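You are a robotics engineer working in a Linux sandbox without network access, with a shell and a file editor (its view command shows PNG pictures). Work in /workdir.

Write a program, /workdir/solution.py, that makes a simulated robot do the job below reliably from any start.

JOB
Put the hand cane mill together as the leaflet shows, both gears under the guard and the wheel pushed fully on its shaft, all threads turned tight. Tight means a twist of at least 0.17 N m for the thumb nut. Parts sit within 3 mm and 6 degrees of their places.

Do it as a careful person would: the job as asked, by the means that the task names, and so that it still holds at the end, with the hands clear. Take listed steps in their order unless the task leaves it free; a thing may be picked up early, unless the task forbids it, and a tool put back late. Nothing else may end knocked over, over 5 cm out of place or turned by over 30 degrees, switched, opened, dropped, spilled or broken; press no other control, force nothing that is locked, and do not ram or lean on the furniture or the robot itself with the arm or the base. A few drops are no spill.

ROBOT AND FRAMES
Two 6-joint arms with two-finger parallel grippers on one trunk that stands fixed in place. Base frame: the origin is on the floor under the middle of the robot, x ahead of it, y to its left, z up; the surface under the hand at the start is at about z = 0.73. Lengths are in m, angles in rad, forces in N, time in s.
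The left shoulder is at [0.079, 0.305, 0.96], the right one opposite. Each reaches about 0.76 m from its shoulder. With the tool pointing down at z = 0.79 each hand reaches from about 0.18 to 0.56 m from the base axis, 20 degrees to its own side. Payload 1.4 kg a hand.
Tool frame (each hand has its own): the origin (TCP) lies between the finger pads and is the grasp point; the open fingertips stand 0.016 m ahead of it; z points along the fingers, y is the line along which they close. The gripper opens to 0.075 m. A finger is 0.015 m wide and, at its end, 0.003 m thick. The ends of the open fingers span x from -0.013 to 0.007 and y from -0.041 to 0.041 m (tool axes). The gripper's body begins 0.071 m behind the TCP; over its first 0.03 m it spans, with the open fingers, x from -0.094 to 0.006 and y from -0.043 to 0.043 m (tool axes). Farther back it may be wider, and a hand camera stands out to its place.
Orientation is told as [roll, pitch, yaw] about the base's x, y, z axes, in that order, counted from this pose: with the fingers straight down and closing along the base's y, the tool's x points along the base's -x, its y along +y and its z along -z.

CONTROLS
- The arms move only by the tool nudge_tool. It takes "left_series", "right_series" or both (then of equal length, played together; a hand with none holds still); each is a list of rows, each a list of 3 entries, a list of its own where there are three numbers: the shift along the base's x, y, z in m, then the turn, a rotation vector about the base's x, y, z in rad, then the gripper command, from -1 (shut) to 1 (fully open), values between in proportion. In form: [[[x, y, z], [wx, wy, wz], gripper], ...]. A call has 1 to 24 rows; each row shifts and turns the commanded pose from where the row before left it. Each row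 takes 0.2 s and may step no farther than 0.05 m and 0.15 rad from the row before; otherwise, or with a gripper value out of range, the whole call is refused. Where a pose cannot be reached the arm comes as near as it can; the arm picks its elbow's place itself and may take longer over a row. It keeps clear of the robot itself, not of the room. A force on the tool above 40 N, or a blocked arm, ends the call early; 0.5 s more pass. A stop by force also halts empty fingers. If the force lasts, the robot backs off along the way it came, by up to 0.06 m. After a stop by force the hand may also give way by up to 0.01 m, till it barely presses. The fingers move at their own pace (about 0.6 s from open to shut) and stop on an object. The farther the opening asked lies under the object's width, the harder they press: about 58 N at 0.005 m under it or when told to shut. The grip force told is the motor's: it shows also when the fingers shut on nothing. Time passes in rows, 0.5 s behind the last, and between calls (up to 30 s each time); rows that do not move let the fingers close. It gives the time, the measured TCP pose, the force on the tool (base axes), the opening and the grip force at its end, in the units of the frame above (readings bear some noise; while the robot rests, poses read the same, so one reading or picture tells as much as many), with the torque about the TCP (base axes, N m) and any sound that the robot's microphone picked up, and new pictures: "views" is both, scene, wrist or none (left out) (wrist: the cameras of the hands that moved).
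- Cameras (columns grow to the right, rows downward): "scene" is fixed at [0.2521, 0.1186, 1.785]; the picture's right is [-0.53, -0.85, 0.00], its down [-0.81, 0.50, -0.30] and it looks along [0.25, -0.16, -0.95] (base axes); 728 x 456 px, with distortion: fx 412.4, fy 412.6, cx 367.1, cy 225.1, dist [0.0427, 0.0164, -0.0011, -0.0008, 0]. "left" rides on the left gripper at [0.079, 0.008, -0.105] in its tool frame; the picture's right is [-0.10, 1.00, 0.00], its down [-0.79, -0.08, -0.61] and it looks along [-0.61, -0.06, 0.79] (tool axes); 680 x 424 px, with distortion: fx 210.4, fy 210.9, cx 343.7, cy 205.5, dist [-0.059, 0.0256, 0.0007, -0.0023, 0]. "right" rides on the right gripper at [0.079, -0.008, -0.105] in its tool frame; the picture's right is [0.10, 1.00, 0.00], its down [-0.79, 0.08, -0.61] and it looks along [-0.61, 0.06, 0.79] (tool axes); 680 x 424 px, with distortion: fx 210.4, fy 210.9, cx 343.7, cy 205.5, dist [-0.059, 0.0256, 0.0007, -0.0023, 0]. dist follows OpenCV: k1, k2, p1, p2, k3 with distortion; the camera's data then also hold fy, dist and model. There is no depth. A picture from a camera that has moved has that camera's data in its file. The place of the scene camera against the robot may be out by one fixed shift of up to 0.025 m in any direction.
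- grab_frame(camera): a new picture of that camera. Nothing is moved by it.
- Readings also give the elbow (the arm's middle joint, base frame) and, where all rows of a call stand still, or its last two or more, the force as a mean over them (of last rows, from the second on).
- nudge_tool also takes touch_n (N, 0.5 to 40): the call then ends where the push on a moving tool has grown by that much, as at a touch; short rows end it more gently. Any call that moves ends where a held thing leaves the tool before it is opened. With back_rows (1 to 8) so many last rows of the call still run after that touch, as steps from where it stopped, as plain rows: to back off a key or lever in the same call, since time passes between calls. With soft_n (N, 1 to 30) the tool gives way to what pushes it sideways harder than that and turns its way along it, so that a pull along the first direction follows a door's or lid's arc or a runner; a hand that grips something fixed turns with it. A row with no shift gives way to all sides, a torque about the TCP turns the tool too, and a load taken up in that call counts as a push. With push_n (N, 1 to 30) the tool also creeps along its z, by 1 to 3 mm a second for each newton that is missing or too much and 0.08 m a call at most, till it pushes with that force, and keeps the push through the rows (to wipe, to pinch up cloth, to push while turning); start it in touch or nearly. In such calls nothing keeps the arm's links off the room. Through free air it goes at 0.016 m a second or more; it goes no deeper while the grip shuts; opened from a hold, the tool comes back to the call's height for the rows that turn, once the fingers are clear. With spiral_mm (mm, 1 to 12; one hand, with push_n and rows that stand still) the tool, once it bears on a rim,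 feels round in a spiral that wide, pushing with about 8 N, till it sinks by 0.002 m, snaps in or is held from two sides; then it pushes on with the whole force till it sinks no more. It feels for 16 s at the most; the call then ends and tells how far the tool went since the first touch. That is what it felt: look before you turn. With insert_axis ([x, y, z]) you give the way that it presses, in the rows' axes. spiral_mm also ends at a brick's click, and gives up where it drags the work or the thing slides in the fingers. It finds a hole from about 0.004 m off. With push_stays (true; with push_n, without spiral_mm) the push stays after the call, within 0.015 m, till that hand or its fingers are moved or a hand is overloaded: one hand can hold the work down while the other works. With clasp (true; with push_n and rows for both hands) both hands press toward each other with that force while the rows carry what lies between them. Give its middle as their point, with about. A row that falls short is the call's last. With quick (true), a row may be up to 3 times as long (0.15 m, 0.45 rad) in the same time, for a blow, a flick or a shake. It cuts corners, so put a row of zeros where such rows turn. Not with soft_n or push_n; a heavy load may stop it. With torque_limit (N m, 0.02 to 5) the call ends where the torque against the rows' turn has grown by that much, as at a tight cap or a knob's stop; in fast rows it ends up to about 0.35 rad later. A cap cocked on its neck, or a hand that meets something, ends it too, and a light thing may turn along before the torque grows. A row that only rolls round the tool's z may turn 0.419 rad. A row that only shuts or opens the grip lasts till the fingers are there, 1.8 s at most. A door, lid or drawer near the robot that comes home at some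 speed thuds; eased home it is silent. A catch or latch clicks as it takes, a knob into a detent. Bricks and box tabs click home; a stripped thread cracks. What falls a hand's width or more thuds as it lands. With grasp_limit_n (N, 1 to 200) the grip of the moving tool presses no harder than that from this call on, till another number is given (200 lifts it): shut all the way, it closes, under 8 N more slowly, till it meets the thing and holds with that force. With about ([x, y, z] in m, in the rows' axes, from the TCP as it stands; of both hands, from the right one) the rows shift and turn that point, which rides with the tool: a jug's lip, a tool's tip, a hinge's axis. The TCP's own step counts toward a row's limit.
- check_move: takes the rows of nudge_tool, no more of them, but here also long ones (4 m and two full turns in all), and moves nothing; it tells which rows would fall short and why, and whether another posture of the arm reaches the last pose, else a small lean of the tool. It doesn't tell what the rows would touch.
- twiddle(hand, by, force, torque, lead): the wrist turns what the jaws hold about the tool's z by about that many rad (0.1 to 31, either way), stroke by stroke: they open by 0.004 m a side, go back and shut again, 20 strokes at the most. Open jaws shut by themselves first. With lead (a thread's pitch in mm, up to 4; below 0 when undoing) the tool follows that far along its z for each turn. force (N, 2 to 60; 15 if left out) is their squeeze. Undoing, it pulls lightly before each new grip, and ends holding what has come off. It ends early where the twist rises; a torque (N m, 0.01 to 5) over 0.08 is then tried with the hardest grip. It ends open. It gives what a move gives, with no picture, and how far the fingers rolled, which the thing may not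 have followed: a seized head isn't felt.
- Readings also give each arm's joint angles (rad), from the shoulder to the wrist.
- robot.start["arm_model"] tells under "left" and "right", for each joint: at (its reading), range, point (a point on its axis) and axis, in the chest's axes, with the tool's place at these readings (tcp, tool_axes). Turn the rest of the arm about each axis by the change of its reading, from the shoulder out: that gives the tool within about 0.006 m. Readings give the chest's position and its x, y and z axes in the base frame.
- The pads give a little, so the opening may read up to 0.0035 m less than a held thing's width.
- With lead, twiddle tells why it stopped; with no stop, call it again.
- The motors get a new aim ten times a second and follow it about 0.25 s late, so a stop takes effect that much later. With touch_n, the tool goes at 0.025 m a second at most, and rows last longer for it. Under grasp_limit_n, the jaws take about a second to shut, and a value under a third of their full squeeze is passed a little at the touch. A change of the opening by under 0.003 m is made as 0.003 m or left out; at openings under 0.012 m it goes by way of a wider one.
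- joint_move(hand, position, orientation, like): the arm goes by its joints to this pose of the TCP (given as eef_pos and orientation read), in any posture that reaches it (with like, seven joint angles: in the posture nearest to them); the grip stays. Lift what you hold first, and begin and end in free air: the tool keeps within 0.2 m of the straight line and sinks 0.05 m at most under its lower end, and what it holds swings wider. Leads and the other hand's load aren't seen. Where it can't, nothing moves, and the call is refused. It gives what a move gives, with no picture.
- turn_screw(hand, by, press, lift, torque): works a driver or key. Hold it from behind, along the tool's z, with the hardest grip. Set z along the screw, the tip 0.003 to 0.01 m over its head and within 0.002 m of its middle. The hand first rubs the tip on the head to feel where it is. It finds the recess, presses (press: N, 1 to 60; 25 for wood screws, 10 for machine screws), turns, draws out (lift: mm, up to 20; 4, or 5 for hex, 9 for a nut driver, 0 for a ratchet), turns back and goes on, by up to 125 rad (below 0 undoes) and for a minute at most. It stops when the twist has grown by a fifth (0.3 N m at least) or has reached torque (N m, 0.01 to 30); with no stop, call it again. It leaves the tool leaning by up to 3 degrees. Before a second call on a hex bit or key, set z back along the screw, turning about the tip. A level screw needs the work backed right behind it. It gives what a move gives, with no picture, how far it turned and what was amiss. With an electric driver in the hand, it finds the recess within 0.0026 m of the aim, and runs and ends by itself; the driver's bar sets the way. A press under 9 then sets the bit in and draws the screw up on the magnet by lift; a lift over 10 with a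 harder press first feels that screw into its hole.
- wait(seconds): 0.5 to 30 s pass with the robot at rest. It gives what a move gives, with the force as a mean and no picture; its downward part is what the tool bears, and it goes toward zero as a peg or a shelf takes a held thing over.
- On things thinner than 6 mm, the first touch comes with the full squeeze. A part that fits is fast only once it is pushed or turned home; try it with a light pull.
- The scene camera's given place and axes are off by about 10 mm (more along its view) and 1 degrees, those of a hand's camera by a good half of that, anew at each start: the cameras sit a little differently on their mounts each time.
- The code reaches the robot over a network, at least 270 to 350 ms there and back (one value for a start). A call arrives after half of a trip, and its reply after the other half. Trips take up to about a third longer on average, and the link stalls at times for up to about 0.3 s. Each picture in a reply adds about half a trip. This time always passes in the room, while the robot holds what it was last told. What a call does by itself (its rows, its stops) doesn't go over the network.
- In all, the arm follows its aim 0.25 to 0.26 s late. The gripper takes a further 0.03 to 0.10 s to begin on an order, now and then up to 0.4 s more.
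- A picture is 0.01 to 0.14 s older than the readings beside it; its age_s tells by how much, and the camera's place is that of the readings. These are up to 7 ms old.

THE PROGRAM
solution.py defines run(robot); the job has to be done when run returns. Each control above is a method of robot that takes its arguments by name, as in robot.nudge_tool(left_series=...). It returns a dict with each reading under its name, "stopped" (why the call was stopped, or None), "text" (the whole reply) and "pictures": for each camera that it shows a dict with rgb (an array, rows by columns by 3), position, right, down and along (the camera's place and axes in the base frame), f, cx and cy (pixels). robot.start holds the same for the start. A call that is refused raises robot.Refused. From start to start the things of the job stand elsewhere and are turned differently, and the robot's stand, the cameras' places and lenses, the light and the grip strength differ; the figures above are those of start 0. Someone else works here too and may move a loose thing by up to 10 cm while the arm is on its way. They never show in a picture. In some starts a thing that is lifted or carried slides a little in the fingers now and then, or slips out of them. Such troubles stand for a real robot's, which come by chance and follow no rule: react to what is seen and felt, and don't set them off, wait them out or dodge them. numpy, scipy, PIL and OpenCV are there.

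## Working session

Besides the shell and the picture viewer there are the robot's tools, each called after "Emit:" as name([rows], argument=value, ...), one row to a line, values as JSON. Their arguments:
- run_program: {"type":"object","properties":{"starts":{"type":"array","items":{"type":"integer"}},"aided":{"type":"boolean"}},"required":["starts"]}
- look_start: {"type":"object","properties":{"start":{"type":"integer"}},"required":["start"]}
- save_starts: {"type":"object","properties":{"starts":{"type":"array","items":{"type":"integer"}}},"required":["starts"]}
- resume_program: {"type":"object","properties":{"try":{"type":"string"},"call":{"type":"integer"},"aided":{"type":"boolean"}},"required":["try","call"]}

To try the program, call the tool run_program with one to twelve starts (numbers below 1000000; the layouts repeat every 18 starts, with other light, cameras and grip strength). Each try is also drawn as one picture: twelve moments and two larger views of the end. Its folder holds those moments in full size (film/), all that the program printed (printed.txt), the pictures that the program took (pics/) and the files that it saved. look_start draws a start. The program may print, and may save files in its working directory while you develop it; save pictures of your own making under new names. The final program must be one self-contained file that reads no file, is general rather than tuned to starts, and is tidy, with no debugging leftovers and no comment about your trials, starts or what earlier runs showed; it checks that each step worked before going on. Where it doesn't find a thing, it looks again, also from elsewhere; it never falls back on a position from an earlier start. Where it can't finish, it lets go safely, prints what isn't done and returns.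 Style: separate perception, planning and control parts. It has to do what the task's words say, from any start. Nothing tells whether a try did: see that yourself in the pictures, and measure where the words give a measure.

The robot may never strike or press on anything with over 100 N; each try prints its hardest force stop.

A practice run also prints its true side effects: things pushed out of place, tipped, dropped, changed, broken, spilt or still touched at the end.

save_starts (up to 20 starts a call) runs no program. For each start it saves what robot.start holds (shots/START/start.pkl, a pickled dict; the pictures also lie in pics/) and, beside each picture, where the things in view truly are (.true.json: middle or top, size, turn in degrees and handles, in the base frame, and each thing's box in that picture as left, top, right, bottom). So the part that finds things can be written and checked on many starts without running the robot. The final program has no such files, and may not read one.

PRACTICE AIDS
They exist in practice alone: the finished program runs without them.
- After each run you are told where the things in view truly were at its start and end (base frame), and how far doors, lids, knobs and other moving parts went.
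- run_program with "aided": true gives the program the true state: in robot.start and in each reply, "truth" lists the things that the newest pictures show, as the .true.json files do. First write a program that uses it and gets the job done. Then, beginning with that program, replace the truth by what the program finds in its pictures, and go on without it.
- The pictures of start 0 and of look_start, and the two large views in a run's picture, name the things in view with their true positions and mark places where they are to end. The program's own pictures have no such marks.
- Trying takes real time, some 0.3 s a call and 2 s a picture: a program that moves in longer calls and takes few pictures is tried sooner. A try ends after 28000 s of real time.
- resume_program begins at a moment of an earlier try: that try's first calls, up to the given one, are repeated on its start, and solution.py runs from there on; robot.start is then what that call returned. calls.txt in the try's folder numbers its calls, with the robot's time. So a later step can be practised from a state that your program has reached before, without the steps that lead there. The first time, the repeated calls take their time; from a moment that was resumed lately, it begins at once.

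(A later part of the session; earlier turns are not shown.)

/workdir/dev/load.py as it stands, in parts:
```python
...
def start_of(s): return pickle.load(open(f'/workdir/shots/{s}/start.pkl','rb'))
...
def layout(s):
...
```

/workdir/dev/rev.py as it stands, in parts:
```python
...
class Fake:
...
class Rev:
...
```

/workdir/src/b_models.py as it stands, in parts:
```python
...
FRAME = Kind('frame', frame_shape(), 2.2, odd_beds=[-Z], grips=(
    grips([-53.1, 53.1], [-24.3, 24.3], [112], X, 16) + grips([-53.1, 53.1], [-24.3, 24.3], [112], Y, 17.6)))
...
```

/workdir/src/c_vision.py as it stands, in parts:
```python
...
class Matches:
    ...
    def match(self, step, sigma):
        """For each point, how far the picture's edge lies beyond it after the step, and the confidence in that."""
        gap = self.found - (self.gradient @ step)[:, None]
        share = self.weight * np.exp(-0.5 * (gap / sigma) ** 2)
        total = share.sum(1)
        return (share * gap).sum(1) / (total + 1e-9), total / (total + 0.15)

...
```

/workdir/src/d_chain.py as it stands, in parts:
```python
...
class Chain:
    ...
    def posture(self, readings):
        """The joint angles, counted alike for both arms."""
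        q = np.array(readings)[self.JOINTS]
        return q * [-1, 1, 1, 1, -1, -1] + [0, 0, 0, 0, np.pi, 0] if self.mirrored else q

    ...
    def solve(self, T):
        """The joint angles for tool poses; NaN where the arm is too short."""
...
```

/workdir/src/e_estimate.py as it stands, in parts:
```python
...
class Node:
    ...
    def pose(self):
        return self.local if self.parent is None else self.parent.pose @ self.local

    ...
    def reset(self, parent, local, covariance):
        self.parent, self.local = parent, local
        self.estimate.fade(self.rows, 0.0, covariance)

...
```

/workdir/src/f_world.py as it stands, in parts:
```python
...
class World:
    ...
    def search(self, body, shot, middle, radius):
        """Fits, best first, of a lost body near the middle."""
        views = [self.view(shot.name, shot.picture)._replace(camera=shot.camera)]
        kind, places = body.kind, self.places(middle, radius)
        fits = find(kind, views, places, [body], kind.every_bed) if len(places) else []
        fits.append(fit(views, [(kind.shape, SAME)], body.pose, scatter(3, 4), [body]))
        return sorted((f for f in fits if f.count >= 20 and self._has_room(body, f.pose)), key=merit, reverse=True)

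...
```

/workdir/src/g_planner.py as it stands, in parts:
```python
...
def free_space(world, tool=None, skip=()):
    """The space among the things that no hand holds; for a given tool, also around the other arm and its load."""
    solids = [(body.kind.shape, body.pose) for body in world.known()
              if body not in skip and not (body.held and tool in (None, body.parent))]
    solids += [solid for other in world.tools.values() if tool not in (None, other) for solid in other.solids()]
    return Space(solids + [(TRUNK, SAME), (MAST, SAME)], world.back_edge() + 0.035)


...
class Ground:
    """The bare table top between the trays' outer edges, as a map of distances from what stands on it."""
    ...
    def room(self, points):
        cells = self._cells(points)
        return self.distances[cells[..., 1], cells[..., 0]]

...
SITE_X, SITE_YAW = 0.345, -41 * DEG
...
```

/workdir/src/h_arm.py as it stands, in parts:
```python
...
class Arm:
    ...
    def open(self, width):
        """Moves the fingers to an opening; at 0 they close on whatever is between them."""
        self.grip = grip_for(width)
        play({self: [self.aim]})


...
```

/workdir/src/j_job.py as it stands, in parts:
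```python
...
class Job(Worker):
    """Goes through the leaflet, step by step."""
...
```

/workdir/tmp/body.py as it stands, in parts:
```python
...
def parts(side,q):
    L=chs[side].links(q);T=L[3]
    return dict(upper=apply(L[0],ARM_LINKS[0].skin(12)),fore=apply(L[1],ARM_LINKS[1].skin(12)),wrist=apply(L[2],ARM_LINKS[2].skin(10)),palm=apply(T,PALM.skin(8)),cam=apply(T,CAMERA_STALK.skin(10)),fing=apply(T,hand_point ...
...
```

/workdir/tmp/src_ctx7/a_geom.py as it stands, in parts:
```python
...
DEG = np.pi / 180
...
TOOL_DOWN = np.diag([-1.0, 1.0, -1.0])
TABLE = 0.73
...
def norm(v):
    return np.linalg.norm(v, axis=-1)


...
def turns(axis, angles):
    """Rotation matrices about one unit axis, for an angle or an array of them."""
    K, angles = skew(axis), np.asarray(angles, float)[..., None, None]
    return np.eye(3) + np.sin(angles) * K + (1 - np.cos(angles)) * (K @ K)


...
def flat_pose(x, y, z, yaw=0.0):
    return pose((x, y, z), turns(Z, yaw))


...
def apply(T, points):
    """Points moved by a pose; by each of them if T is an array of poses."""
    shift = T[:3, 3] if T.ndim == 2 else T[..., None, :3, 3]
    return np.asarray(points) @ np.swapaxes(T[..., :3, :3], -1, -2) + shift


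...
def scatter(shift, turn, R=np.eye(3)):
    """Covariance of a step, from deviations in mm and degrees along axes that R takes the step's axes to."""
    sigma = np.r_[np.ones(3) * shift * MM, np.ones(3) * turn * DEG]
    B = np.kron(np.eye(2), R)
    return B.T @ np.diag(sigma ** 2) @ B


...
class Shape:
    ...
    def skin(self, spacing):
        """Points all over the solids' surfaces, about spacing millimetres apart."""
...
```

```bash
cd /workdir && cat > tmp/forces.py <<'E'
import re,glob,sys,numpy as np,collections
cnt=collections.Counter();tot=collections.Counter()
for f in sorted(glob.glob('/workdir/runs/02[1-9]_*/log.txt')):
    stack={}
    for l in open(f):
        m=re.match(r'(\d+) ( *) ?(\S+)(.*)',l)
        if not m: continue
        d=len(m[2]);w=m[3]
        if w=='>':
            F=re.search(r'F \[(.*?)\]',l);F=np.array(F[1].split(),float)
            ctx=[stack[k] for k in sorted(stack) if k<d-1+0][-1:]
            ctx=ctx[0] if ctx else ''
            tot[ctx]+=1
            n=np.linalg.norm(F)
            if n>11:
                cnt[ctx]+=1
                if ctx not in('_enter','_lift_along','set_down','_lower'): print(f.split('/')[-2],ctx,l.strip()[:150])
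        elif w[0].islower() or w[0]=='_':
            if w in('look','route','triangulate'): continue
            stack={k:v for k,v in stack.items() if k<d};stack[d]=w
print(cnt,tot)
E
python tmp/forces.py | grep -v "023_start19 push" | cut -c1-170 | tail -60
```

```text
022_start0 push 182      > l 3 p [389.4   5.6 778.1] lag [-6.6 -6.1  1.9] [-1.   0.7 -0.5] F [8.5 6.7 4.8] w 39.1
022_start11 insert 195      > l 9 p [435.  175.7 778.1] lag [-23.6 -15.3  -2.3] [-3.4  4.2  4.7] F [10.8  4.6  3.9] w 2.5
022_start11 insert 196      > l 5 p [435.2 175.1 778.7] lag [-23.8 -14.4  -3. ] [-3.4  4.3  4.9] F [8.3 6.4 3.7] w 2.5
022_start11 close_on 217       > l 5 p [318.7 350.8 756. ] lag [ 1.2  1.3 -1.7] [ 0.7 -0.4 -0.3] F [-0.5 -0.3 12.5] w 26.3
022_start11 close_on 218       > l 5 p [318.7 350.8 755.6] lag [ 1.2  1.2 -1.4] [ 0.4 -0.4 -0.1] F [-1.   1.  13.3] w 26.3
022_start13 insert 216      > l 9 p [430.1 178.7 779.7] lag [-22.3 -16.9  -1.6] [-4.   4.4  4.3] F [10.6  7.4  3.5] w 2.6
022_start13 close_on 238       > l 5 p [298.4 331.  756.2] lag [ 0.4  2.  -2.7] [ 1.  -0.5 -0.1] F [-1.5  1.4 11.7] w 26.3
022_start13 close_on 239       > l 5 p [298.2 331.  755.5] lag [ 0.6  2.  -1.9] [ 0.3 -0.1 -0. ] F [-1.   1.8 15.5] w 26.3
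022_start13 close_on 240       > l 5 p [298.1 331.  755.3] lag [ 0.6  2.  -1.7] [ 0.9  0.2 -0. ] F [-1.1  0.7 15.1] w 26.3
022_start13 close_on 241       > l 1 p [300.7 330.4 753.9] lag [-2.5  0.8  1.3] [-0.1  0.4 -0.4] F [-0.7  1.2 13.6] w 2.2
022_start2 let_go 450       > r 2 p [384.4 -83.1 842.2] lag [-0.7  0.2 -0.7] [ 0.2 -0.4  0. ] F [-6.5 -4.5  8.2] w 22.5
022_start2 let_go 972       > l 2 p [321.8 182.2 774.6] lag [-0.7  2.2 -1.2] [0.9 0.  0.2] F [-1.3  3.1 12.7] w 35.3
022_start4 close_on 1064       > r 5 p [ 377.2 -194.1  773.3] lag [-0.4 -1.4 -5.6] [-1.2 -0.7  0.8] F [-1.2 -3.2 14.9] w 37.4
022_start4 close_on 1065       > r 5 p [ 376.9 -194.3  773.1] lag [-0.1 -1.2 -5.4] [-1.6 -1.2  0.5] F [ 0.3 -4.6 24.5] w 37.4
022_start4 close_on 1066       > r 5 p [ 376.3 -194.9  772.8] lag [ 0.5 -0.7 -5. ] [-1.8 -1.   0.6] F [-1.5 -6.  31.7] w 37.1
022_start4 close_on 1067       > r 1 p [ 371.2 -194.2  770.3] lag [ 5.1 -0.7  2.1] [ 0.2 -2.2  0.1] F [-3.3 -5.9 23.8] w 17.3
022_start6 push 223      > l 5 p [305.6 -93.4 777.9] lag [-0.8 -2.  -2.7] [-0.8  0.4  0.5] F [ 0.3 -5.6 11.7] w 40.3
022_start6 push 224      > l 3 p [306.9 -92.  777.9] lag [ 2.8  3.  -0. ] [ 0.4 -0.  -0. ] F [-3.6 -6.4 14.2] w 40.3
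022_start6 push 257      > l 5 p [303.9 -94.4 777.1] lag [ 0.1 -2.  -2.5] [-0.3  0.3  0.3] F [-2.4 -4.5 11.6] w 40.0
022_start6 push 258      > l 5 p [304.2 -94.6 776.8] lag [-0.1 -1.7 -2.3] [-0.6  0.1  0.2] F [-3.1  1.1 11.9] w 40.0
022_start6 push 259      > l 3 p [306.6 -92.9 776.9] lag [ 1.8  2.9 -0.2] [ 0.1  0.1 -0.1] F [-3.5 -6.8 14.8] w 40.0
023_start11 push 438      > l 2 p [382.1  54.1 859.4] lag [ 0.7  0.9 -3.5] [ 0.3 -0.1  0.4] F [-1.7 -0.8 10.9] w 16.3
023_start11 push 440      > l 2 p [382.1  54.  858.7] lag [ 0.7  1.  -4.4] [0.5 0.1 0.4] F [-2.3 -1.  13.7] w 16.3
023_start11 push 442      > l 2 p [382.1  53.7 858.5] lag [ 0.7  1.3 -5.9] [0.5 0.2 0.4] F [-3.6  0.  18.8] w 16.3
023_start11 push 444      > l 2 p [382.3  53.4 858.2] lag [ 0.5  1.6 -7.2] [0.7 0.4 0.4] F [-4.2 -0.2 21.7] w 16.3
023_start19 get_free 120     > l 2 p [394.6 155.5 793.8] lag [-0.5 -0.   0.2] [-0.   0.2  0.1] F [-2.1  1.1 16.2] w 40.3
023_start19 get_free 141     > l 2 p [399.1 155.9 793.4] lag [-0.2  0.1  0. ] [-0.  0.  0.] F [-0.9  1.8 17.4] w 39.9
023_start19 get_free 154     > l 2 p [397.  158.8 793.9] lag [-0.5  0.1  0.2] [-0.   0.2 -0. ] F [-2.7  1.1 16.4] w 39.5
023_start19 get_free 167     > l 2 p [396.4 156.9 794.7] lag [-0.2  0.1  0.1] [-0.1  0.1 -0. ] F [-2.2  1.6 15.7] w 39.5
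023_start19 withdraw 640        > r 2 p [ 296.9 -111.6  757. ] lag [ 3.7 -0.7 -0. ] [-0.3 -0.9 -0.1] F [-1.3 -2.3 12.6] w 25.5
023_start21 push 153      > l 6 p [404.9  22.1 781.1] lag [-12.2 -10.2  -0.4] [-1.3  2.9  0.9] F [12.9  8.4  7.3] w 40.3
023_start22 insert 518      > l 28 p [311.6 149.7 912.1] lag [ 3.3 -0.9 -4.2] [-0.2 -0.2 -0.7] F [-1.5  2.6 11.3] w 22.6
023_start22 insert 520      > l 5 p [311.6 150.1 912.6] lag [ 3.  -1.4 -4.8] [-0.3 -0.2 -0.5] F [-0.5  2.8 12.1] w 22.6
023_start22 insert 521      > l 5 p [311.9 149.9 912. ] lag [ 2.8 -1.3 -4.3] [-0.6 -0.7 -0.2] F [-0.7  2.9 23.3] w 22.6
023_start22 insert 522      > l 5 p [309.9 150.7 909.9] lag [ 4.8 -2.  -2.1] [-0.  -1.  -0.2] F [ 2.8  5.2 26.5] w 22.6
023_start22 insert 523      > l 5 p [309.7 150.3 908.4] lag [ 5.  -1.6 -0.7] [-0.1 -1.3 -0.1] F [ 2.5  6.4 27.8] w 22.6
023_start22 insert 525      > l 2 p [308.9 150.9 912.4] lag [-0.2 -0.  -0. ] [ 0.1  0.  -0.1] F [-0.2  3.3 14.1] w 22.6
023_start22 insert 526      > l 2 p [309.  150.8 912.5] lag [-0.1  0.1  0.9] [-0.1 -0.1  0.1] F [-0.6  3.1 12.3] w 22.6
023_start22 insert 527      > l 2 p [308.9 150.6 911.4] lag [ 0.8 -0.4 -3. ] [-0.1 -0.2 -0.1] F [ 1.2  4.  22.8] w 22.6
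023_start22 get_free 528     > l 2 p [309.2 150.4 912.2] lag [-0.3  0.2 -0.8] [ 0.1  0.2 -0.2] F [ 2.5  3.7 19.1] w 22.6
023_start22 get_free 554     > l 2 p [341.4 -64.8 775.3] lag [-0.2 -0.  -0.1] [-0.  0. -0.] F [-3.5  3.5 14.4] w 22.6
023_start22 insert 626      > l 23 p [308.1 150.7 914.5] lag [ 5.8 -4.1 -5.1] [-0.3 -1.5  0.4] F [-2.5  2.  14. ] w 22.6
023_start22 insert 628      > l 5 p [307.8 150.9 915.3] lag [ 6.3 -4.4 -5.8] [-0.5 -1.4  0.3] F [-0.7  1.4 17.9] w 22.6
023_start22 insert 629      > l 5 p [307.2 150.1 912.7] lag [ 6.9 -3.6 -3.2] [-0.6 -1.5  0.5] F [-1.2  5.3 25.2] w 22.6
023_start22 insert 630      > l 5 p [306.9 150.1 911.1] lag [ 7.2 -3.6 -1.6] [-0.9 -1.7  0.5] F [-2.1  5.9 28.2] w 22.6
023_start22 insert 631      > l 5 p [305.8 150.7 910.4] lag [ 8.3 -4.2 -0.9] [-0.8 -1.7  0.5] F [-1.   5.5 28.7] w 22.6
023_start22 insert 633      > l 2 p [307.1 150.4 914.3] lag [-0.2 -0.1  0.1] [-0.1  0.1  0. ] F [-1.1  2.3 13.7] w 22.6
023_start22 insert 634      > l 2 p [307.2 150.2 914.5] lag [-0.1  0.1  0.8] [-0.1 -0.1 -0. ] F [-0.5  2.9 11.8] w 22.6
023_start22 insert 635      > l 2 p [306.5 150.5 913. ] lag [-0.8  0.1 -2.7] [ 0.1  0.2 -0.1] F [-0.1  2.6 23.3] w 22.6
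023_start22 get_free 636     > l 2 p [307.2 150.3 914.2] lag [-0.8  0.1 -1.2] [-0.1  0.1  0. ] F [ 0.5  4.1 17.6] w 22.6
023_start22 get_free 660     > l 2 p [344.5 382.  775.5] lag [ 0.  -0.2 -0. ] [-0.1 -0.1 -0. ] F [ 1.2  0.5 18.5] w 22.6
023_start22 get_free 685     > l 2 p [439.8 191.4 774.4] lag [-0.1 -0.1 -0. ] [-0.  0.  0.] F [ 0.6 -0.9 15.8] w 22.6
023_start22 insert 835      > l 8 p [304.5 152.8 912.3] lag [10.9 -4.8 -4.5] [-1.3 -2.7  0.9] F [-3.8  7.8  8.9] w 22.6
023_start22 insert 836      > l 5 p [304.3 152.6 911.9] lag [11.2 -4.6 -4.1] [-0.8 -2.7  0.6] F [-2.3 10.3 11.6] w 22.6
023_start22 insert 837      > l 5 p [304.4 152.2 911.6] lag [11.1 -4.2 -3.8] [-1.  -2.9  0.7] F [-4.4 11.3 12.2] w 22.6
023_start22 get_free 857     > l 6 p [238.8 313.6 773.8] lag [ 5.4  1.1 -1.3] [ 0.7 -1.1  0.4] F [ 4.5  0.1 15.5] w 22.6
023_start22 let_go 860      > l 3 p [236.4 315.8 773.8] lag [ 1.2 -0.   1.8] [ 0.1 -0.3  0.3] F [ 5.9  0.5 16.3] w 22.6
023_start22 insert 926      > l 14 p [301.7 155.  901.9] lag [ 10.  -11.9   4.9] [-4.2 -2.4  1.7] F [-9.1  8.1 -1.9] w 22.6
023_start32 let_go 294       > l 2 p [338.8 469.7 753.2] lag [-0.8 -0.2 -0.8] [0. 0. 0.] F [-3.2 -2.8 11.2] w 39.4
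Counter({'_lift_along': 585, 'set_down': 97, '_enter': 84, 'push': 37, '_lower': 27, 'insert': 23, 'close_on': 10, 'get_free': 10, 'let_go': 5, 'tighten': 4, 'withdraw': 
```

```bash
cd /workdir && awk '$1>=748' runs/023_start17/log.txt | grep -v "^[0-9]* *look" | head -90 | cut -c1-170
```

```text
748    OFF [0.7 0.2 0.3] 0.2
748    = True
748  TRUTH jui[-1  0 26]t0 hal[-52   0  54]t0 dou[-53   1  89]t0 hal[-52   0 124]t180 hal[53  0 54]t0 dou[53  0 89]t0 sho[-6  0 66]t90 lon[  9   1 112]t90 top[  1   1 148
748  CHECKPOINT 10 call 748 t 1137 cpu 169
748  install thumb nut
748   get_free
748   fetch thumb_nut14 thumb nut 
748    route RL 4.2
748    pick thumb_nut14 right w25 g[ 0. -0. 24.] z[   0    0 -100] to [330. -60. 730.] 
749      > l 15 p [249.9 427.8 972.8] lag [-1.2  0.9 -0.6] [-0.1  0.1 -0. ] F [-1.2  0.  -0.3] w 25.9
749     close_on thumb_nut14 right w25 g[ 0. -0. 24.] z[   0    0 -100] to [330. -60. 730.]
750       > r 1 p [ 272.  -427.7  972. ] lag [-1.1 -0.8 -0.8] [-0.   0.4 -0.1] F [ 1.6 -1.3  1.3] w 45.9
751       > r 14 p [ 477.4 -377.   800.5] lag [-0.2  0.3 -0.4] [-0.4 -0.1  0.5] F [ 2.8 -0.4 -1. ] w 45.9
753       > r 5 p [ 479.  -376.2  783.6] lag [-1.8 -0.4 -3.6] [-0.5  0.2  0.5] F [-0.2 -0.1  2.4] w 45.9
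755       > r 5 p [ 479.1 -375.3  762.5] lag [-1.9 -1.3 -0.4] [-0.2 -0.1  0.1] F [-3.9 -0.3  0.1] w 45.9
757       > r 5 p [ 476.3 -375.5  759.4] lag [ 0.9 -1.   0.8] [-0.1 -0.1 -0.2] F [-0.2  0.   0.5] w 45.9
758       > r 5 p [ 477.8 -377.   761.4] lag [-0.7  0.5 -1.2] [ 0.   0.1 -0.1] F [-1.3 -0.7  1.5] w 45.9
759       > r 5 p [ 477.  -376.8  760.4] lag [ 0.1  0.3 -0.2] [-0.1 -0.  -0.1] F [-0.8  0.3  0.8] w 45.9
760       > r 1 p [ 477.  -376.7  760.4] lag [ 0.   0.  -0.1] [-0. -0. -0.] F [ 0.3 -0.4  0.9] w 23.3
761      > r 6 p [ 476.6 -376.8  771. ] lag [ 0.4 -0.1  2.7] [ 0.1 -0.   0.1] F [ 0.3 -0.2 -2. ] w 23.3
762      > r 6 p [ 477.8 -376.6  799. ] lag [-0.7 -0.2  1.4] [ 0.1 -0.1  0.1] F [ 0.4  0.2 -0.8] w 23.3
763   get_free
763   deliver right thumb nut 
763    set_down right 
764     MOVED thumb nut [ 478. -375.  759.] [332. -60. 777.] tilt 0
764      > r 15 p [332.2 -59.6 789.3] lag [-2.1 -0.3  0.1] [ 0.1  0.1 -0.2] F [ 2.1  0.8 -1.1] w 23.3
766      > r 6 p [332.7 -58.8 762.4] lag [-2.7 -1.1 -2.1] [-0.   0.2 -0.1] F [-0.7  0.4  0.9] w 23.3
767      > r 5 p [332.  -59.  762.5] lag [-2.  -0.9 -2.2] [ 0.   0.2 -0.1] F [ 0.2  0.8 -0.5] w 23.3
768      > r 5 p [330.  -60.3 760.8] lag [-0.   0.5 -0.5] [ 0.   0.2 -0. ] F [ 0.2 -0.5  0.4] w 23.3
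769      > r 2 p [330.1 -60.  757.2] lag [-0.1  0.2 -0.3] [ 0.1  0.1 -0.2] F [-1.6 -0.9  1.4] w 23.3
770      > r 2 p [330.7 -60.6 754. ] lag [-0.7  0.7 -0.7] [-0.1  0.2 -0. ] F [ 0.1 -1.7  3. ] w 23.3
771      > r 2 p [330.3 -60.2 753.1] lag [-0.3  0.3 -3.3] [ 0.1  0.  -0. ] F [-0.9 -2.3  9.1] w 23.3
771     let_go right
772       > r 2 p [330.7 -60.4 753.9] lag [-0.3  0.1 -0.9] [-0.1  0.   0.1] F [0.2 0.4 4. ] w 23.3
772      withdraw right [   0.    0. 1000.]
773        > r 1 p [330.1 -60.3 752.7] lag [0.3 0.  0.3] [-0.  -0.1 -0. ] F [-1.3 -2.6  1. ] w 37.4
774        > r 7 p [331.5 -60.4 791.6] lag [-0.8 -0.1  2.3] [-0.  -0.2 -0. ] F [ 0.7  0.2 -1.6] w 37.4
775   get_free
775   fetch thumb_nut14 thumb nut 
775    route L 1.0
775    pick thumb_nut14 left w25 g[-0. -0. 24.] z[   0    0 -100] seat 
776      > r 18 p [ 273.  -426.2  970.5] lag [-1.7 -2.3  0.3] [0.1 0.  0.2] F [-0.2  0.3 -1.5] w 37.4
776     close_on thumb_nut14 left w25 g[-0. -0. 24.] z[   0    0 -100] seat
777       > l 1 p [249.8 427.8 973. ] lag [-1.1  0.9 -0.7] [-0.1  0.1 -0. ] F [1.9 1.4 0. ] w 45.9
779       > l 36 p [331.4 -61.3 794.1] lag [-0.3 -0.1 -1. ] [-0.2  0.1  0.2] F [0.5 1.3 0.8] w 45.9
781       > l 5 p [331.3 -61.6 794.1] lag [-0.8 -0.1  0.2] [-0.1 -0.   0.1] F [ 0.5 -1.   0.3] w 45.9
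782       > l 5 p [330.5 -61.2 775.4] lag [-0.  -0.5 -1. ] [0.  0.  0.1] F [-0.9  2.7  1.7] w 45.9
784       > l 5 p [331.3 -61.9 757.6] lag [-0.7 -0.  -1.1] [0.2 0.1 0.1] F [-0.6  0.9  1.7] w 45.9
786       > l 5 p [331.3 -60.9 754.5] lag [-0.7 -1.1 -0.3] [-0.2 -0.2 -0.3] F [-0.7  2.3  0.9] w 45.9
787       > l 5 p [330.6 -62.2 754.7] lag [-0.1  0.1 -0.3] [ 0.1 -0.  -0.2] F [ 0.3 -0.3  1. ] w 45.9
788       > l 1 p [330.5 -62.6 754.6] lag [ 0.1  0.4 -0. ] [ 0. -0. -0.] F [-0.7  1.2  0.3] w 23.3
789      > l 6 p [330.1 -63.  764.1] lag [0.6 0.2 3.8] [-0.2 -0.2  0. ] F [ 0.6 -0.5 -2.2] w 23.3
790      > l 6 p [331.4 -62.5 793.8] lag [-0.7 -0.3  0.9] [ 0.1 -0.1 -0.1] F [-0.3  0.  -0.9] w 23.3
791   get_free
791   deliver left thumb nut 
791    insert left thumb nut 
792     MOVED thumb nut [331. -61. 782.] [402.  76. 920.] tilt 0
792      > l 17 p [403.   76.2 929.4] lag [-0.5 -1.5 -0.7] [-0.1 -0.2 -0.1] F [-2.7  1.6 -0.2] w 23.3
794      > l 5 p [403.2  74.8 929.2] lag [-0.7 -0.2 -0.4] [-0.1  0.2 -0.3] F [ 1.3 -1.5  1.3] w 23.3
795      > l 5 p [403.3  74.9 928.4] lag [-0.8 -0.3  0.4] [-0.1  0.2 -0.1] F [-0.5 -0.3  1.2] w 23.3
796      > l 5 p [401.4  75.8 928.2] lag [ 1.1 -1.2  0.3] [-0.3 -0.5  0.1] F [ 1.7 -1.2  0.7] w 23.3
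797      > l 5 p [402.9  75.1 930.3] lag [-0.4 -0.4 -1.4] [0.2 0.2 0. ] F [ 1.9 -1.1 -0.2] w 23.3
797     _enter left thumb nut  
798       > l 6 p [402.8  73.6 916.2] lag [-0.4  1.1 -0.9] [0.2 0.1 0.1] F [-0.7  0.2  1.1] w 23.3
799       > l 5 p [401.5  75.4 914. ] lag [ 0.9 -0.7  1.2] [ 0.  -0.2  0. ] F [ 0.8 -0.7  1.1] w 23.3
800       > l 5 p [402.4  74.8 915.5] lag [ 0.1 -0.1 -0.2] [ 0.1 -0.1  0.1] F [-0.5  0.6 -0.1] w 23.3
802       > l 5 p [402.5  74.8 914.8] lag [-0.1 -0.2  0.5] [-0.1  0.1  0. ] F [ 1.2 -0.5  0.5] w 23.3
803       > l 5 p [403.   74.6 915.7] lag [-0.6  0.  -0.4] [-0.1  0.1  0. ] F [ 0.8 -0.3 -0.4] w 23.3
804       > l 5 p [403.   74.5 915.4] lag [-0.6  0.1 -0.2] [-0.1 -0.2 -0. ] F [-0.3  0.   1. ] w 23.3
805       > l 5 p [401.8  74.8 913.9] lag [ 0.7 -0.2  1.2] [-0.3 -0.2 -0.1] F [-0.3  0.   0.2] w 23.3
807       > l 5 p [401.8  74.8 914.1] lag [ 0.6 -0.2  1. ] [-0.1 -0.2 -0. ] F [ 2.5 -2.4  1.1] w 23.3
808       > l 5 p [403.1  74.1 914.4] lag [-0.7  0.5  0.9] [ 0.   0.2 -0. ] F [ 1.3 -1.9 -0.1] w 23.3
809       > l 5 p [402.9  73.9 915.2] lag [-0.6  0.7  0.1] [0.1 0.2 0.1] F [ 2.3 -0.5  0.1] w 23.3
810       > l 5 p [402.5  74.2 916.9] lag [-0.2  0.4 -1.7] [-0.   0.1  0.1] F [ 0.4 -0.9  0.7] w 23.3
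812       > l 5 p [401.9  74.1 915. ] lag [0.4 0.5 0.2] [-0.2  0.   0. ] F [ 1.3 -0.8  1.4] w 23.3
813       > l 5 p [402.1  75.8 913.9] lag [ 0.3 -1.1  1.3] [-0.   0.  -0.2] F [ 1.1 -1.4 -0.3] w 23.3
814       > l 5 p [402.7  74.5 916.1] lag [-0.3  0.2 -0.8] [ 0.2  0.2 -0.1] F [ 0.8 -0.1  0.7] w 23.3
815       > l 5 p [402.7  75.4 915.9] lag [-0.2 -0.7 -0.8] [ 0.  -0.3 -0.3] F [-0.3  1.1  0.3] w 23.3
817       > l 2 p [403.   74.4 911.5] lag [-0.6  0.2 -0.8] [ 0.  -0.1  0.1] F [-1.3  1.1  0.6] w 23.3
818       > l 2 p [403.1  74.3 906.8] lag [-0.7  0.3 -0.6] [-0.1 -0.2  0.1] F [-0.3 -0.6 -0.3] w 23.3
819       > l 2 p [402.5  74.3 905.3] lag [-0.1  0.3 -1.9] [ 0.  -0.3  0.1] F [ 0.  -1.   0.5] w 23.3
820       > l 2 p [402.3  75.3 903.6] lag [ 0.1 -0.6 -3.1] [ 0.  -0.3  0. ] F [ 2.4 -3.1  8.1] w 23.3
821     let_go left frame0 [   2.4   -0.4 1000. ]
822       > l 2 p [402.3  74.6 904.3] lag [ 0.2  0.  -0.4] [-0.  -0.1 -0. ] F [-3.5  2.   0.4] w 23.3
822      withdraw left [   2.4   -0.4 1000. ]
823        > l 1 p [402.3  74.6 904.3] lag [ 0.2  0.  -0.4] [-0.  -0.1 -0. ] F [-2.   1.5 -0.3] w 37.4
824        > l 7 p [403.   73.1 942.8] lag [-0.3  1.3  1.6] [ 0.  -0.2  0.1] F [ 2.8 -0.7  1. ] w 37.4
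824   get_free
824   finish thumb_nut14 thumb nut
824    examine thumb_nut14 thumb nut
```

```bash
cd /workdir && grep -h "!! twiddle" runs/023_start*/log.txt | sed 's/^[0-9]* *//' | cut -c1-110 | sed 's/\[.*//' | sort | uniq -c | sort -rn | head; for r in runs/023_start* runs/022_start*; do echo $r $(grep "CHECKPOINT 0 " -B1 $r/log.txt | grep -o "F\[.*") $(awk '/ tighten /{printf " |"} /!! twiddle/{printf " %s%s", ($0~/no room/?"R":$0~/nothing/?"N":$0~/twist/?"T":"."), $NF}' $r/log.txt); done
```

```text
     62 !! twiddle None 
     24 !! twiddle the twist at the wrist rose to the torque asked for 
     11 !! twiddle the arm has no room for the strokes 
      5 !! twiddle the grip shut on nothing 
runs/023_start11 F[0.345, 0.088]-42.0 | .6.999 .6.999 .6.999 .6.999 .6.999 .6.999 T2.304 T3.805 | .6.999 .6.999 .6.999 .6.999 .6.999 T5.794 T3.054
runs/023_start13 F[0.345, 0.091]-40.0 | .4.259 .6.737 .6.999 .6.999 .6.999 R5.411 T1.588 T0.716 | .6.999 .5.899 .6.999 .6.999 .6.999 .6.999 T4.067 T1.571
runs/023_start17 F[0.345, 0.092]-40.0 | | | | | | | | | | | | | | | | | | | | | | | | | | | | | | | | | | | | | | | | | | | | | | | | | | | | | | | |
runs/023_start19 F[0.346, 0.088]-41.0 | .5.498 .4.904 .6.999 .6.999 R1.798 R4.957 R4.957 T2.548 R1.798 R1.815 N2.81 N1.134 T1.274 | .6.999 .6.999 .6.999 .6.999 .6.999 T5.236 T3.281
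runs/023_start21 F[0.342, -0.047]-41.0 | .6.999 .5.934 .6.999 .6.999 .6.999 .6.999 T2.426 .4.904 T1.833 | .6.999 .6.999 .6.999 .6.999 .6.999 T4.224 T2.251
runs/023_start22 F[0.347, 0.105]-41.0
runs/023_start32 F[0.345, 0.089]-41.0 | .6.999 .6.999 .6.999 .6.981 .6.999 .6.999 T2.374 N2.635 R4.206 N2.653 T1.763 | .6.999 .6.999 .6.999 .6.999 .6.999 T4.241 T2.478
runs/023_start6 F[0.346, -0.046]-42.0 | .6.999 .6.999 R4.451 R4.922 R4.416 .6.999 R5.498 N2.635 T2.094 T2.286 | .6.999 .6.999 .6.999 .6.999 .6.999 T3.578 T3.124
runs/022_start0 F[0.345, -0.045]-41.0 | .6.999 .6.999 .6.981 .6.999 .6.981 .4.224 N3.019 T0.506 T1.85 | .6.999 .6.999 .6.999 .6.999 .6.999 T3.194 T1.763
runs/022_start11 F[0.348, 0.091]-41.0 | .6.999 .6.999 .6.981 .6.999 .6.999 T3.107 R2.077 .5.847 T2.775 | .6.999 .6.999 .6.999 .6.999 .6.999 T3.63 T3.368
runs/022_start13 F[0.346, 0.092]-42.0 | .6.754 .5.306 .5.76 .6.824 .6.999 .6.37 R2.635 T0.873 T3.072 | .4.712 .6.999 .4.747 .6.999 .6.999 .6.999 T1.676 T2.217
runs/022_start15 F[0.346, 0.091]-41.0 | .6.964 .6.999 .6.999 .6.807 .6.999 R4.765 T1.955 T1.833 | .6.999 .6.999 .6.999 .6.999 .6.999 .6.999 N2.915 T2.426 N3.508 T3.508
runs/022_start17 F[0.347, 0.092]-40.0
runs/022_start2 F[0.346, -0.047]-41.0 | .5.393 .6.999 .6.999 .6.999 .6.336 T5.62 T1.745 | .6.999 .6.999 .6.999 .6.999 .6.999 .6.999 T0.122 T1.763
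runs/022_start4 F[0.346, 0.1]-41.0 | .6.999 .5.934 .6.999 .6.999 .6.999 .6.999 T2.286 T2.374 | .6.999 .6.999 .6.999 .6.999 .6.999 T5.725 T2.827
runs/022_start6 F[0.344, -0.047]-41.0 | R2.199 .6.999 .6.999 .6.999 .5.498 .6.999 R2.182 .3.386 T1.815 .6.999 R2.199 R4.154 N5.114 T2.217 | .6.999 .6.999 .6.999 .6.999 .6.999 T3.822 T6.126
```

```bash
cd /workdir; cat tmp/routes.py
```

```text
exec(open('/workdir/dev/rev.py').read())
SITE_YAW=float(sys.argv[2])*DEG;CNT=int(sys.argv[1]);which=eval(sys.argv[3])
for s in map(int,sys.argv[4:]):
    w=Job(Fake(start_of(s)));W=w.world;L,F=layout(s);t=time.process_time()
    for b,(k,T) in zip([W.trays[0]]+W.parts[:8]+[W.trays[1]]+W.parts[8:],L): b.reset(None,T,scatter(1,1));b.lost=False
    W.frame.lost=False;W.frame.reset(None,work_site(Ground(free_space(W,skip=[W.frame]),W.trays),w.arms,F),scatter(1,1))
    out=[]
    for k,seat in enumerate(LEAFLET):
        b=w.choose(seat)
        if k in which:
            sp=free_space(W,skip=[b]);lift=lifting_way(sp,b.kind.shape,b.pose,np.zeros((0,3)))
            r=Router(w.arms,sp,b.kind,lift,w.goals(seat,SAME[None]),w.spots(b,CNT));leg=r.first_leg()
            rel=r.hops[-1][3][0].goals[r.hops[-1][3][1]].release*1e3 if leg else None
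            out.append('%s:%s%.1f%s'%(b.kind.name[:3],''.join('LR'[h[0]] for h in r.hops),r.cost,'/%d'%norm(rel) if leg and rel.any() else ''))
        b.reset(W.frame,seat.pose,scatter(1,1));b.seat=seat
    print(*sys.argv[1:3],s,(W.frame.pose[:2,3]*1e3).round(),'room%.0f'%(1e3*Ground(free_space(W,skip=[W.frame]+W.parts),W.trays).room(apply(W.frame.pose,FRAME.shape.skin(10))).min()),*out,'t%d'%(time.process_time()-t),flush=True)
```

```bash
cd /workdir && cat > tmp/nutroom.py <<'E'
exec(open('/workdir/dev/rev.py').read())
w=Job(Fake(start_of(0)));ch=w.arms[0].chain
print('limits',ch.limits/DEG,'mount',ch.mount[:3,3],'tcp',ch.tcp)
for d in (.36,.38,.39,.40,.41,.42):
    out=[]
    for z in (.902,.908,.932):
        for roll in (0,30,50):
            T=pose(np.r_[ch.mount[:2,3]+(d,0),z],turns(Z,roll*DEG)@TOOL_DOWN)
            best=None
            for extra in (0,180):
                q=ch.solve(pose(T[:3,3],turns(Z,extra*DEG)@T[:3,:3]))
                if abs(q[5])<1.5: out.append('%4.0f'%(ch.room(q)[3]/DEG))
        out.append('|')
    print(d,*out,q/DEG)
for s in range(18):
    w=Job(Fake(start_of(s)));W=w.world;L,F=layout(s)
    for b,(k,T) in zip([W.trays[0]]+W.parts[:8]+[W.trays[1]]+W.parts[8:],L): b.reset(None,T,scatter(1,1));b.lost=False
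    G=Ground(free_space(W,skip=[W.frame]),W.trays)
    print(s,' '.join('%4.0f'%(1e3*G.room(apply(flat_pose(SITE_X,y,TABLE,SITE_YAW),FRAME.shape.skin(10))).min()) for y in (-.12,-.1,-.08,-.06,-.045,0,.07,.09,.11,.12,.13,.14,.16)),[ (t.pose[:2,3]*1e3).round() for t in W.trays])
E
python tmp/nutroom.py
```

```text
limits [[-148.    -88.     23.75  -88.      2.   -118.  ]
 [ 173.    118.    175.     88.    178.    118.  ]] mount [0.06 0.3  0.96] tcp [0.04 0.   0.17]
0.36   22   22   24 |   21   21   22 |   15   16   17 | [   5.77   14.25   99.48   66.27   90.   -124.2 ]
0.38   19   20   21 |   18   19   20 |   13   13   15 | [   5.45   18.54   93.9    67.56   90.   -124.53]
0.39   18   18   20 |   16   17   18 |   11   12   13 | [   5.3    20.72   90.94   68.33   90.   -124.68]
0.4   16   17   18 |   14   15   17 |    9   10   12 | [   5.15   22.93   87.86   69.2    90.   -124.82]
0.41   14   15   17 |   12   14   15 |    7    8   10 | [   5.02   25.18   84.65   70.17   90.   -124.96]
0.42   12   13   15 |   10   11   13 |    4    6    8 | [   4.89   27.49   81.27   71.24   90.   -125.09]
0    8   22   36   36   36   17  -30  -40  -52  -58  -63  -66  -78 [array([553., 241.]), array([ 549., -384.])]
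1  -42  -32  -22  -12   -4   28   36   21    7   -2   -9  -16  -26 [array([547., 346.]), array([ 542., -300.])]
2   18   34   36   36   36   17  -28  -40  -50  -56  -62  -66  -78 [array([555., 240.]), array([ 544., -404.])]
3  -18   -6    6   19   28   36   36   36   36   34   27   20    4 [array([605., 340.]), array([ 590., -294.])]
4  -56  -56  -58  -58  -58  -43   -8    6   18   24   31   36   36 [array([603., 490.]), array([ 587., -126.])]
5  -50  -38  -30  -20  -12   17   36   21    6   -3  -10  -14  -24 [array([555., 340.]), array([ 552., -272.])]
6   36   36   36   36   36   36    2  -14  -26  -32  -35  -42  -54 [array([586., 258.]), array([ 589., -399.])]
7  -38  -30  -20  -12   -2   28   36   24   10    2   -7  -14  -24 [array([555., 340.]), array([ 557., -285.])]
8   22   35   36   36   36   36    4   -8   -2   -4   -7   -9  -13 [array([604., 290.]), array([ 598., -347.])]
9  -48  -38  -30  -20  -12   16   36   24   10    2   -7  -14  -24 [array([555., 340.]), array([ 548., -277.])]
10  -46  -46  -46  -45  -36  -18   25   36   36   36   36   36   36 [array([611., 461.]), array([ 595., -167.])]
11  -46  -38  -28  -20  -11   19   36   36   36   36   36   36   36 [array([609., 389.]), array([ 590., -232.])]
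12  -32  -22  -10    2   13   36   36   36   36   36   36   36   36 [array([582., 437.]), array([ 605., -249.])]
13  -50  -50  -44  -36  -30   -6   36   36   36   36   36   36   36 [array([605., 440.]), array([ 591., -194.])]
14  -38  -38  -38  -38  -38  -26   17   30   36   36   36   36   36 [array([606., 478.]), array([ 605., -141.])]
15  -35  -28  -15   -6    3   32   36   36   36   36   36   36   36 [array([605., 390.]), array([ 591., -252.])]
16  -64  -64  -64  -64  -55  -36    2   14   27   34   36   36   36 [array([605., 490.]), array([ 578., -148.])]
17  -22  -14    2   13   22   36   36   36   36   34   26   18    3 [array([607., 339.]), array([ 591., -282.])]
```

```bash
cd /workdir && cat > tmp/tw.py <<'E'
exec(open('/workdir/dev/rev.py').read())
for run in sys.argv[1:]:
    R=Rev(run);M=R.moves;print(run)
    for i,m in enumerate(M):
        if m['kind']=='twiddle':
            h=m['args']['hand'];ch=R.W.tools[h].chain;a,b=M[i-1]['reply'],m['reply']
            print(m['call'],h[0],(ch.posture(a[h+'_joint angles'])/DEG).round(),(ch.posture(b[h+'_joint angles'])/DEG).round(),((np.array(b[h+'_eef_pos'])-a[h+'_eef_pos'])*1e3).round(),(np.array(a[h+'_orientation'])/DEG).round(),(np.array(b[h+'_orientation'])/DEG).round(),'dt %.0f'%(b['clock']-a['clock']),(b['stopped'] or '')[:22],b.get('fingers rolled'))
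print(m['reply'].keys());print([x for x in M if x['kind']=='twiddle'][4]['reply']['text'])
E
python tmp/tw.py 023_start11 023_start6 023_start19 | cut -c1-220
```

```text
023_start11
797 l [35. 44. 60. 75. 92. -3.] [ 39.  40.  67.  72.  92. -40.] [ 1. -0.  5.] [  2.  -0. -39.] [  3.   0. -78.] dt 53  6.999
808 l [35. 44. 60. 76. 93. -3.] [ 39.  41.  64.  75.  92. -40.] [ 0. -2.  7.] [  3.  -0. -38.] [  2.   1. -78.] dt 40  6.999
818 l [35. 44. 60. 75. 92. -3.] [ 41.  29.  83.  67.  92. -99.] [-2. -1.  7.] [  3.  -0. -38.] [   1.    2. -140.] dt 46  6.999
829 l [35. 44. 61. 75. 92. -3.] [ 41.  32.  81.  67.  92. -95.] [ 0. -3.  3.] [  2.  -0. -38.] [   0.    2. -136.] dt 60  6.999
839 l [35. 44. 60. 75. 93. -3.] [ 41.  31.  81.  67.  92. -95.] [ 2. -1.  2.] [  3.  -0. -38.] [   0.    2. -136.] dt 65  6.999
847 l [35. 45. 60. 75. 93. -4.] [ 41.  32.  80.  68.  92. -96.] [ 3. -1.  3.] [  3.   0. -39.] [  -1.    2. -136.] dt 50  6.999
858 l [35. 44. 61. 75. 93. -3.] [ 39.  43.  64.  73.  91. -40.] [ 3. -9. -3.] [  3.  -0. -38.] [  1.   0. -79.] dt 47 the twist at the wrist 2.304
869 l [35. 44. 61. 74. 92. -3.] [ 41.  35.  76.  69.  92. -77.] [2. 0. 3.] [  3.  -1. -38.] [   1.    2. -118.] dt 48 the twist at the wrist 3.805
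921 l [ 41.  18. 100.  61.  93.  -1.] [ 47.  15. 102.  62.  93. -36.] [-2. -3.  7.] [  3.  -1. -43.] [  3.   1. -83.] dt 32  6.999
931 l [ 42.  18. 100.  61.  92.  -1.] [ 47.  15. 102.  61.  92. -36.] [-2. -2.  6.] [  2.  -1. -43.] [  3.   1. -83.] dt 31  6.999
941 l [ 41.  18. 100.  61.  92.  -1.] [ 47.  16. 102.  61.  92. -36.] [-2. -3.  7.] [  3.  -0. -43.] [  2.   1. -83.] dt 31  6.999
950 l [ 41.  18. 100.  61.  92.  -1.] [ 47.  16. 102.  61.  92. -37.] [-2. -2.  7.] [  2.  -0. -43.] [  2.   1. -84.] dt 32  6.999
960 l [ 41.  18. 100.  61.  92.  -2.] [ 47.  16. 103.  60.  92. -37.] [-3. -1.  4.] [  2.  -0. -43.] [  2.   1. -84.] dt 31  6.999
970 l [ 41.  18. 101.  60.  92.  -2.] [ 39.  17. 101.  61.  92.  18.] [-1. -0.  5.] [  2.  -1. -43.] [  2.  -2. -20.] dt 41 the twist at the wrist 5.794
981 l [ 42.  18. 101.  60.  92.  -2.] [ 37.  17. 103.  61.  93.  43.] [-2. -1. -1.] [  2.  -1. -43.] [ 3. -2.  7.] dt 36 the twist at the wrist 3.054
023_start6
700 r [-35.  45.  58.  77.  90.   1.] [-29.  36.  74.  70.  90. -74.] [1. 0. 0.] [ 0.  0. 35.] [  0.   0. -45.] dt 47  6.999
711 r [-35.  45.  59.  76.  91.   0.] [-31.  42.  63.  74.  90. -36.] [ 2.  0. -2.] [ 1. -0. 35.] [ 1. -0. -5.] dt 55  6.999
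720 r [-35.  45.  58.  77.  91.   0.] [ -29.   30.   83.   67.   90. -106.] [ 1.  1. -1.] [ 1.  0. 35.] [  0.  -0. -77.] dt 54 the arm has no room fo 4.451
729 r [-35.  45.  58.  77.  91.   0.] [ -29.   32.   81.   67.   90. -100.] [ 1.  1. -2.] [ 1.  0. 35.] [  0.  -0. -71.] dt 50 the arm has no room fo 4.922
738 r [-35.  45.  59.  76.  91.   0.] [ -29.   30.   83.   66.   90. -106.] [ 2. -0.  0.] [ 1.  0. 35.] [  0.   0. -77.] dt 54 the arm has no room fo 4.416
747 r [-35.  45.  59.  76.  91.   0.] [-29.  32.  81.  67.  91. -92.] [-1.  1. -3.] [ 1.  0. 35.] [ -0.   1. -63.] dt 46  6.999
756 r [-35.  45.  59.  76.  91.   0.] [ -29.   31.   82.   67.   90. -103.] [1. 3. 3.] [ 1.  0. 35.] [ -0.   0. -74.] dt 51 the arm has no room fo 5.498
767 r [-35.  45.  59.  76.  91.   1.] [-33.  50.  52.  77.  90. -15.] [17. 11. -8.] [ 1.  0. 35.] [ 0. -1. 19.] dt 33 the grip shut on nothi 2.635
777 r [-35.  45.  59.  75.  91.   0.] [-29.  38.  72.  70.  91. -65.] [ 0.  0. -2.] [ 1.  0. 35.] [  0.   1. -36.] dt 29 the twist at the wrist 2.094
788 r [-35.  45.  59.  76.  91.   1.] [-33.  45.  61.  74.  91. -11.] [ 0.  0. -4.] [ 1.  0. 35.] [ 1.  0. 22.] dt 34 the twist at the wrist 2.286
852 r [-49.  30.  83.  67.  91.   1.] [-45.  28.  86.  66.  91. -35.] [-2.  1. -3.] [ 1.  0. 50.] [ 0.  1. 10.] dt 53  6.999
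862 r [-50.  30.  83.  67.  91.   1.] [-45.  28.  87.  66.  91. -36.] [ 1.  0. -1.] [ 1.  0. 50.] [ 0.  0. 10.] dt 30  6.999
871 r [-50.  30.  83.  67.  91.   0.] [-45.  27.  87.  64.  91. -35.] [ 2.  0. -2.] [ 1.  0. 50.] [ 1.  0. 10.] dt 30  6.999
882 r [-50.  30.  83.  67.  91.   1.] [-45.  29.  85.  66.  91. -35.] [ 1.  0. -1.] [ 1.  0. 50.] [-0.  1. 11.] dt 48  6.999
893 r [-50.  30.  84.  66.  91.   0.] [-45.  28.  87.  65.  90. -35.] [ 1.  0. -0.] [ 1. -0. 50.] [ 1.  0. 10.] dt 30  6.999
902 r [-50.  30.  84.  66.  91.   0.] [-47.  29.  86.  65.  91. -24.] [ 1. -0. -2.] [ 1. -0. 50.] [ 1.  0. 22.] dt 44 the twist at the wrist 3.578
911 r [-50.  30.  84.  66.  91.   1.] [-52.  30.  83.  68.  93.  25.] [-4.  3.  5.] [ 1.  0. 50.] [ 3.  0. 77.] dt 58 the twist at the wrist 3.124
023_start19
771 l [33. 41. 66. 73. 89.  2.] [  40.   29.   86.   65.   89. -102.] [ 8. -3. -1.] [ -2.   0. -31.] [   1.   -1. -142.] dt 61  5.498
782 l [33. 42. 64. 73. 89.  2.] [ 40.  28.  85.  65.  89. -96.] [-2. -0.  3.] [ -1.  -1. -31.] [   2.   -1. -136.] dt 67  4.904
793 l [33. 42. 63. 73. 89.  2.] [ 37.  39.  70.  69.  88. -32.] [-3.  2. -7.] [ -1.  -2. -32.] [ -0.  -3. -69.] dt 48  6.999
803 l [33. 42. 64. 73. 89.  2.] [ 36.  41.  64.  74.  88. -32.] [ 3. -2.  5.] [ -1.  -1. -32.] [ -1.  -2. -69.] dt 61  6.999
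814 l [33. 42. 65. 72. 89.  2.] [  40.   25.   91.   63.   89. -117.] [-7.  0.  2.] [ -1.  -2. -31.] [   2.    0. -157.] dt 29 the arm has no room fo 1.798
823 l [34. 42. 64. 72. 89.  1.] [  40.   25.   91.   62.   89. -117.] [-4.  1.  2.] [ -1.  -1. -32.] [   2.    0. -156.] dt 49 the arm has no room fo 4.957
834 l [34. 42. 64. 72. 89.  2.] [ 40.  30.  84.  65.  88. -89.] [-1.  3.  1.] [ -1.  -1. -31.] [   2.   -2. -128.] dt 49 the arm has no room fo 4.957
845 l [34. 42. 65. 72. 89.  2.] [ 36.  40.  69.  70.  89. -23.] [-3.  1. -4.] [ -1.  -2. -32.] [ -0.  -2. -59.] dt 28 the twist at the wrist 2.548
856 l [33. 42. 65. 72. 88.  2.] [  41.   25.   92.   63.   89. -117.] [-10.  -2.   1.] [ -2.  -1. -32.] [   1.   -0. -157.] dt 39 the arm has no room fo 1.798
867 l [33. 42. 65. 71. 88.  2.] [  40.   25.   92.   61.   89. -117.] [-6. -1.  1.] [ -2.  -1. -32.] [   2.    0. -157.] dt 38 the arm has no room fo 1.815
878 l [34. 42. 65. 72. 89.  2.] [ 35.  47.  58.  74.  88. -16.] [ 15. -13.  -4.] [ -1.  -1. -32.] [ -2.  -2. -52.] dt 49 the grip shut on nothi 2.81
889 l [34. 42. 65. 72. 89.  2.] [ 41.  29.  87.  60.  86. -82.] [-12. -12.  -6.] [ -1.  -1. -32.] [   4.   -4. -124.] dt 43 the grip shut on nothi 1.134
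900 l [34. 42. 65. 72. 89.  2.] [34. 39. 71. 68. 90.  1.] [-8.  2. -3.] [ -1.  -1. -32.] [  0.  -2. -34.] dt 35 the twist at the wrist 1.274
962 l [ 40.  17. 102.  60.  89.   3.] [ 44.  16. 103.  60.  89. -31.] [ 3.  0. -3.] [ -1.  -1. -36.] [ -1.  -2. -76.] dt 31  6.999
971 l [ 40.  17. 102.  60.  89.   3.] [ 44.  16. 103.  59.  88. -31.] [ 3. -1. -4.] [ -1.  -1. -37.] [ -1.  -2. -75.] dt 31  6.999
981 l [ 40.  17. 102.  60.  89.   3.] [ 44.  16. 103.  59.  88. -31.] [ 2. -2. -2.] [ -1.  -1. -37.] [ -1.  -2. -75.] dt 31  6.999
992 l [ 40.  17. 102.  59.  89.   3.] [ 44.  16. 104.  60.  87. -30.] [-5.  1. -3.] [ -2.  -1. -37.] [ -2.  -1. -75.] dt 55  6.999
1003 l [ 40.  17. 103.  59.  89.   3.] [ 44.  16. 104.  59.  87. -31.] [-2. -0. -5.] [ -1.  -2. -37.] [ -2.  -2. -75.] dt 37  6.999
1014 l [ 40.  17. 102.  60.  89.   3.] [ 34.  16. 106.  59.  89.  49.] [ 2. -1. -5.] [ -1.  -1. -37.] [-1.  1. 15.] dt 51 the twist at the wrist 5.236
1023 l [ 40.  17. 103.  59.  89.   3.] [ 34.  16. 105.  59.  89.  49.] [ 4. -2. -4.] [ -2.  -1. -37.] [-1.  1. 15.] dt 70 the twist at the wrist 3.281
dict_keys(['stopped', 'clock', 'left_eef_pos', 'left_orientation', 'left_ft_force', 'left_torque', 'left_grip_width', 'left_grasp_force', 'left_joint angles', 'left_elbow', 'right_eef_pos', 'right_orientation', 'right_ft
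clock: 1749.4
left_eef_pos: [0.3929, 0.0692, 0.907]
left_orientation: [0.028, 0.004, -2.735]
left_ft_force: [-0.3, 0.4, -0.2]
left_torque: [-0.15, -0.04, 0.06]
left_grip_width: 0.0236
left_grasp_force: 13.6
left_joint angles: [0.7, 0.433, 0.0, 1.588, 1.094, 1.56, -2.035]
left_elbow: [0.1598, 0.2161, 1.2]
right_eef_pos: [0.267, -0.4382, 0.9736]
right_orientation: [-0.01, -0.001, -0.484]
right_ft_force: [-0.7, 0.4, 0.4]
right_torque: [0.01, -0.01, 0.01]
right_grip_width: 0.0372
right_grasp_force: 0.1
right_joint angles: [-0.567, 0.075, 0.0, 1.772, 1.292, 1.581, -0.084]
right_elbow: [0.0941, -0.321, 1.2229]
chest position: [0.0, -0.0001, 0.96]
chest axes: [[1.0, 0.0, 0.0], [0.0, 1.0, 0.0], [0.0, 0.0, 1.0]]
stops so far: 4, the hardest at 43 N
fingers rolled: 1.798
strokes: 5
stopped: the arm has no room for the strokes
```

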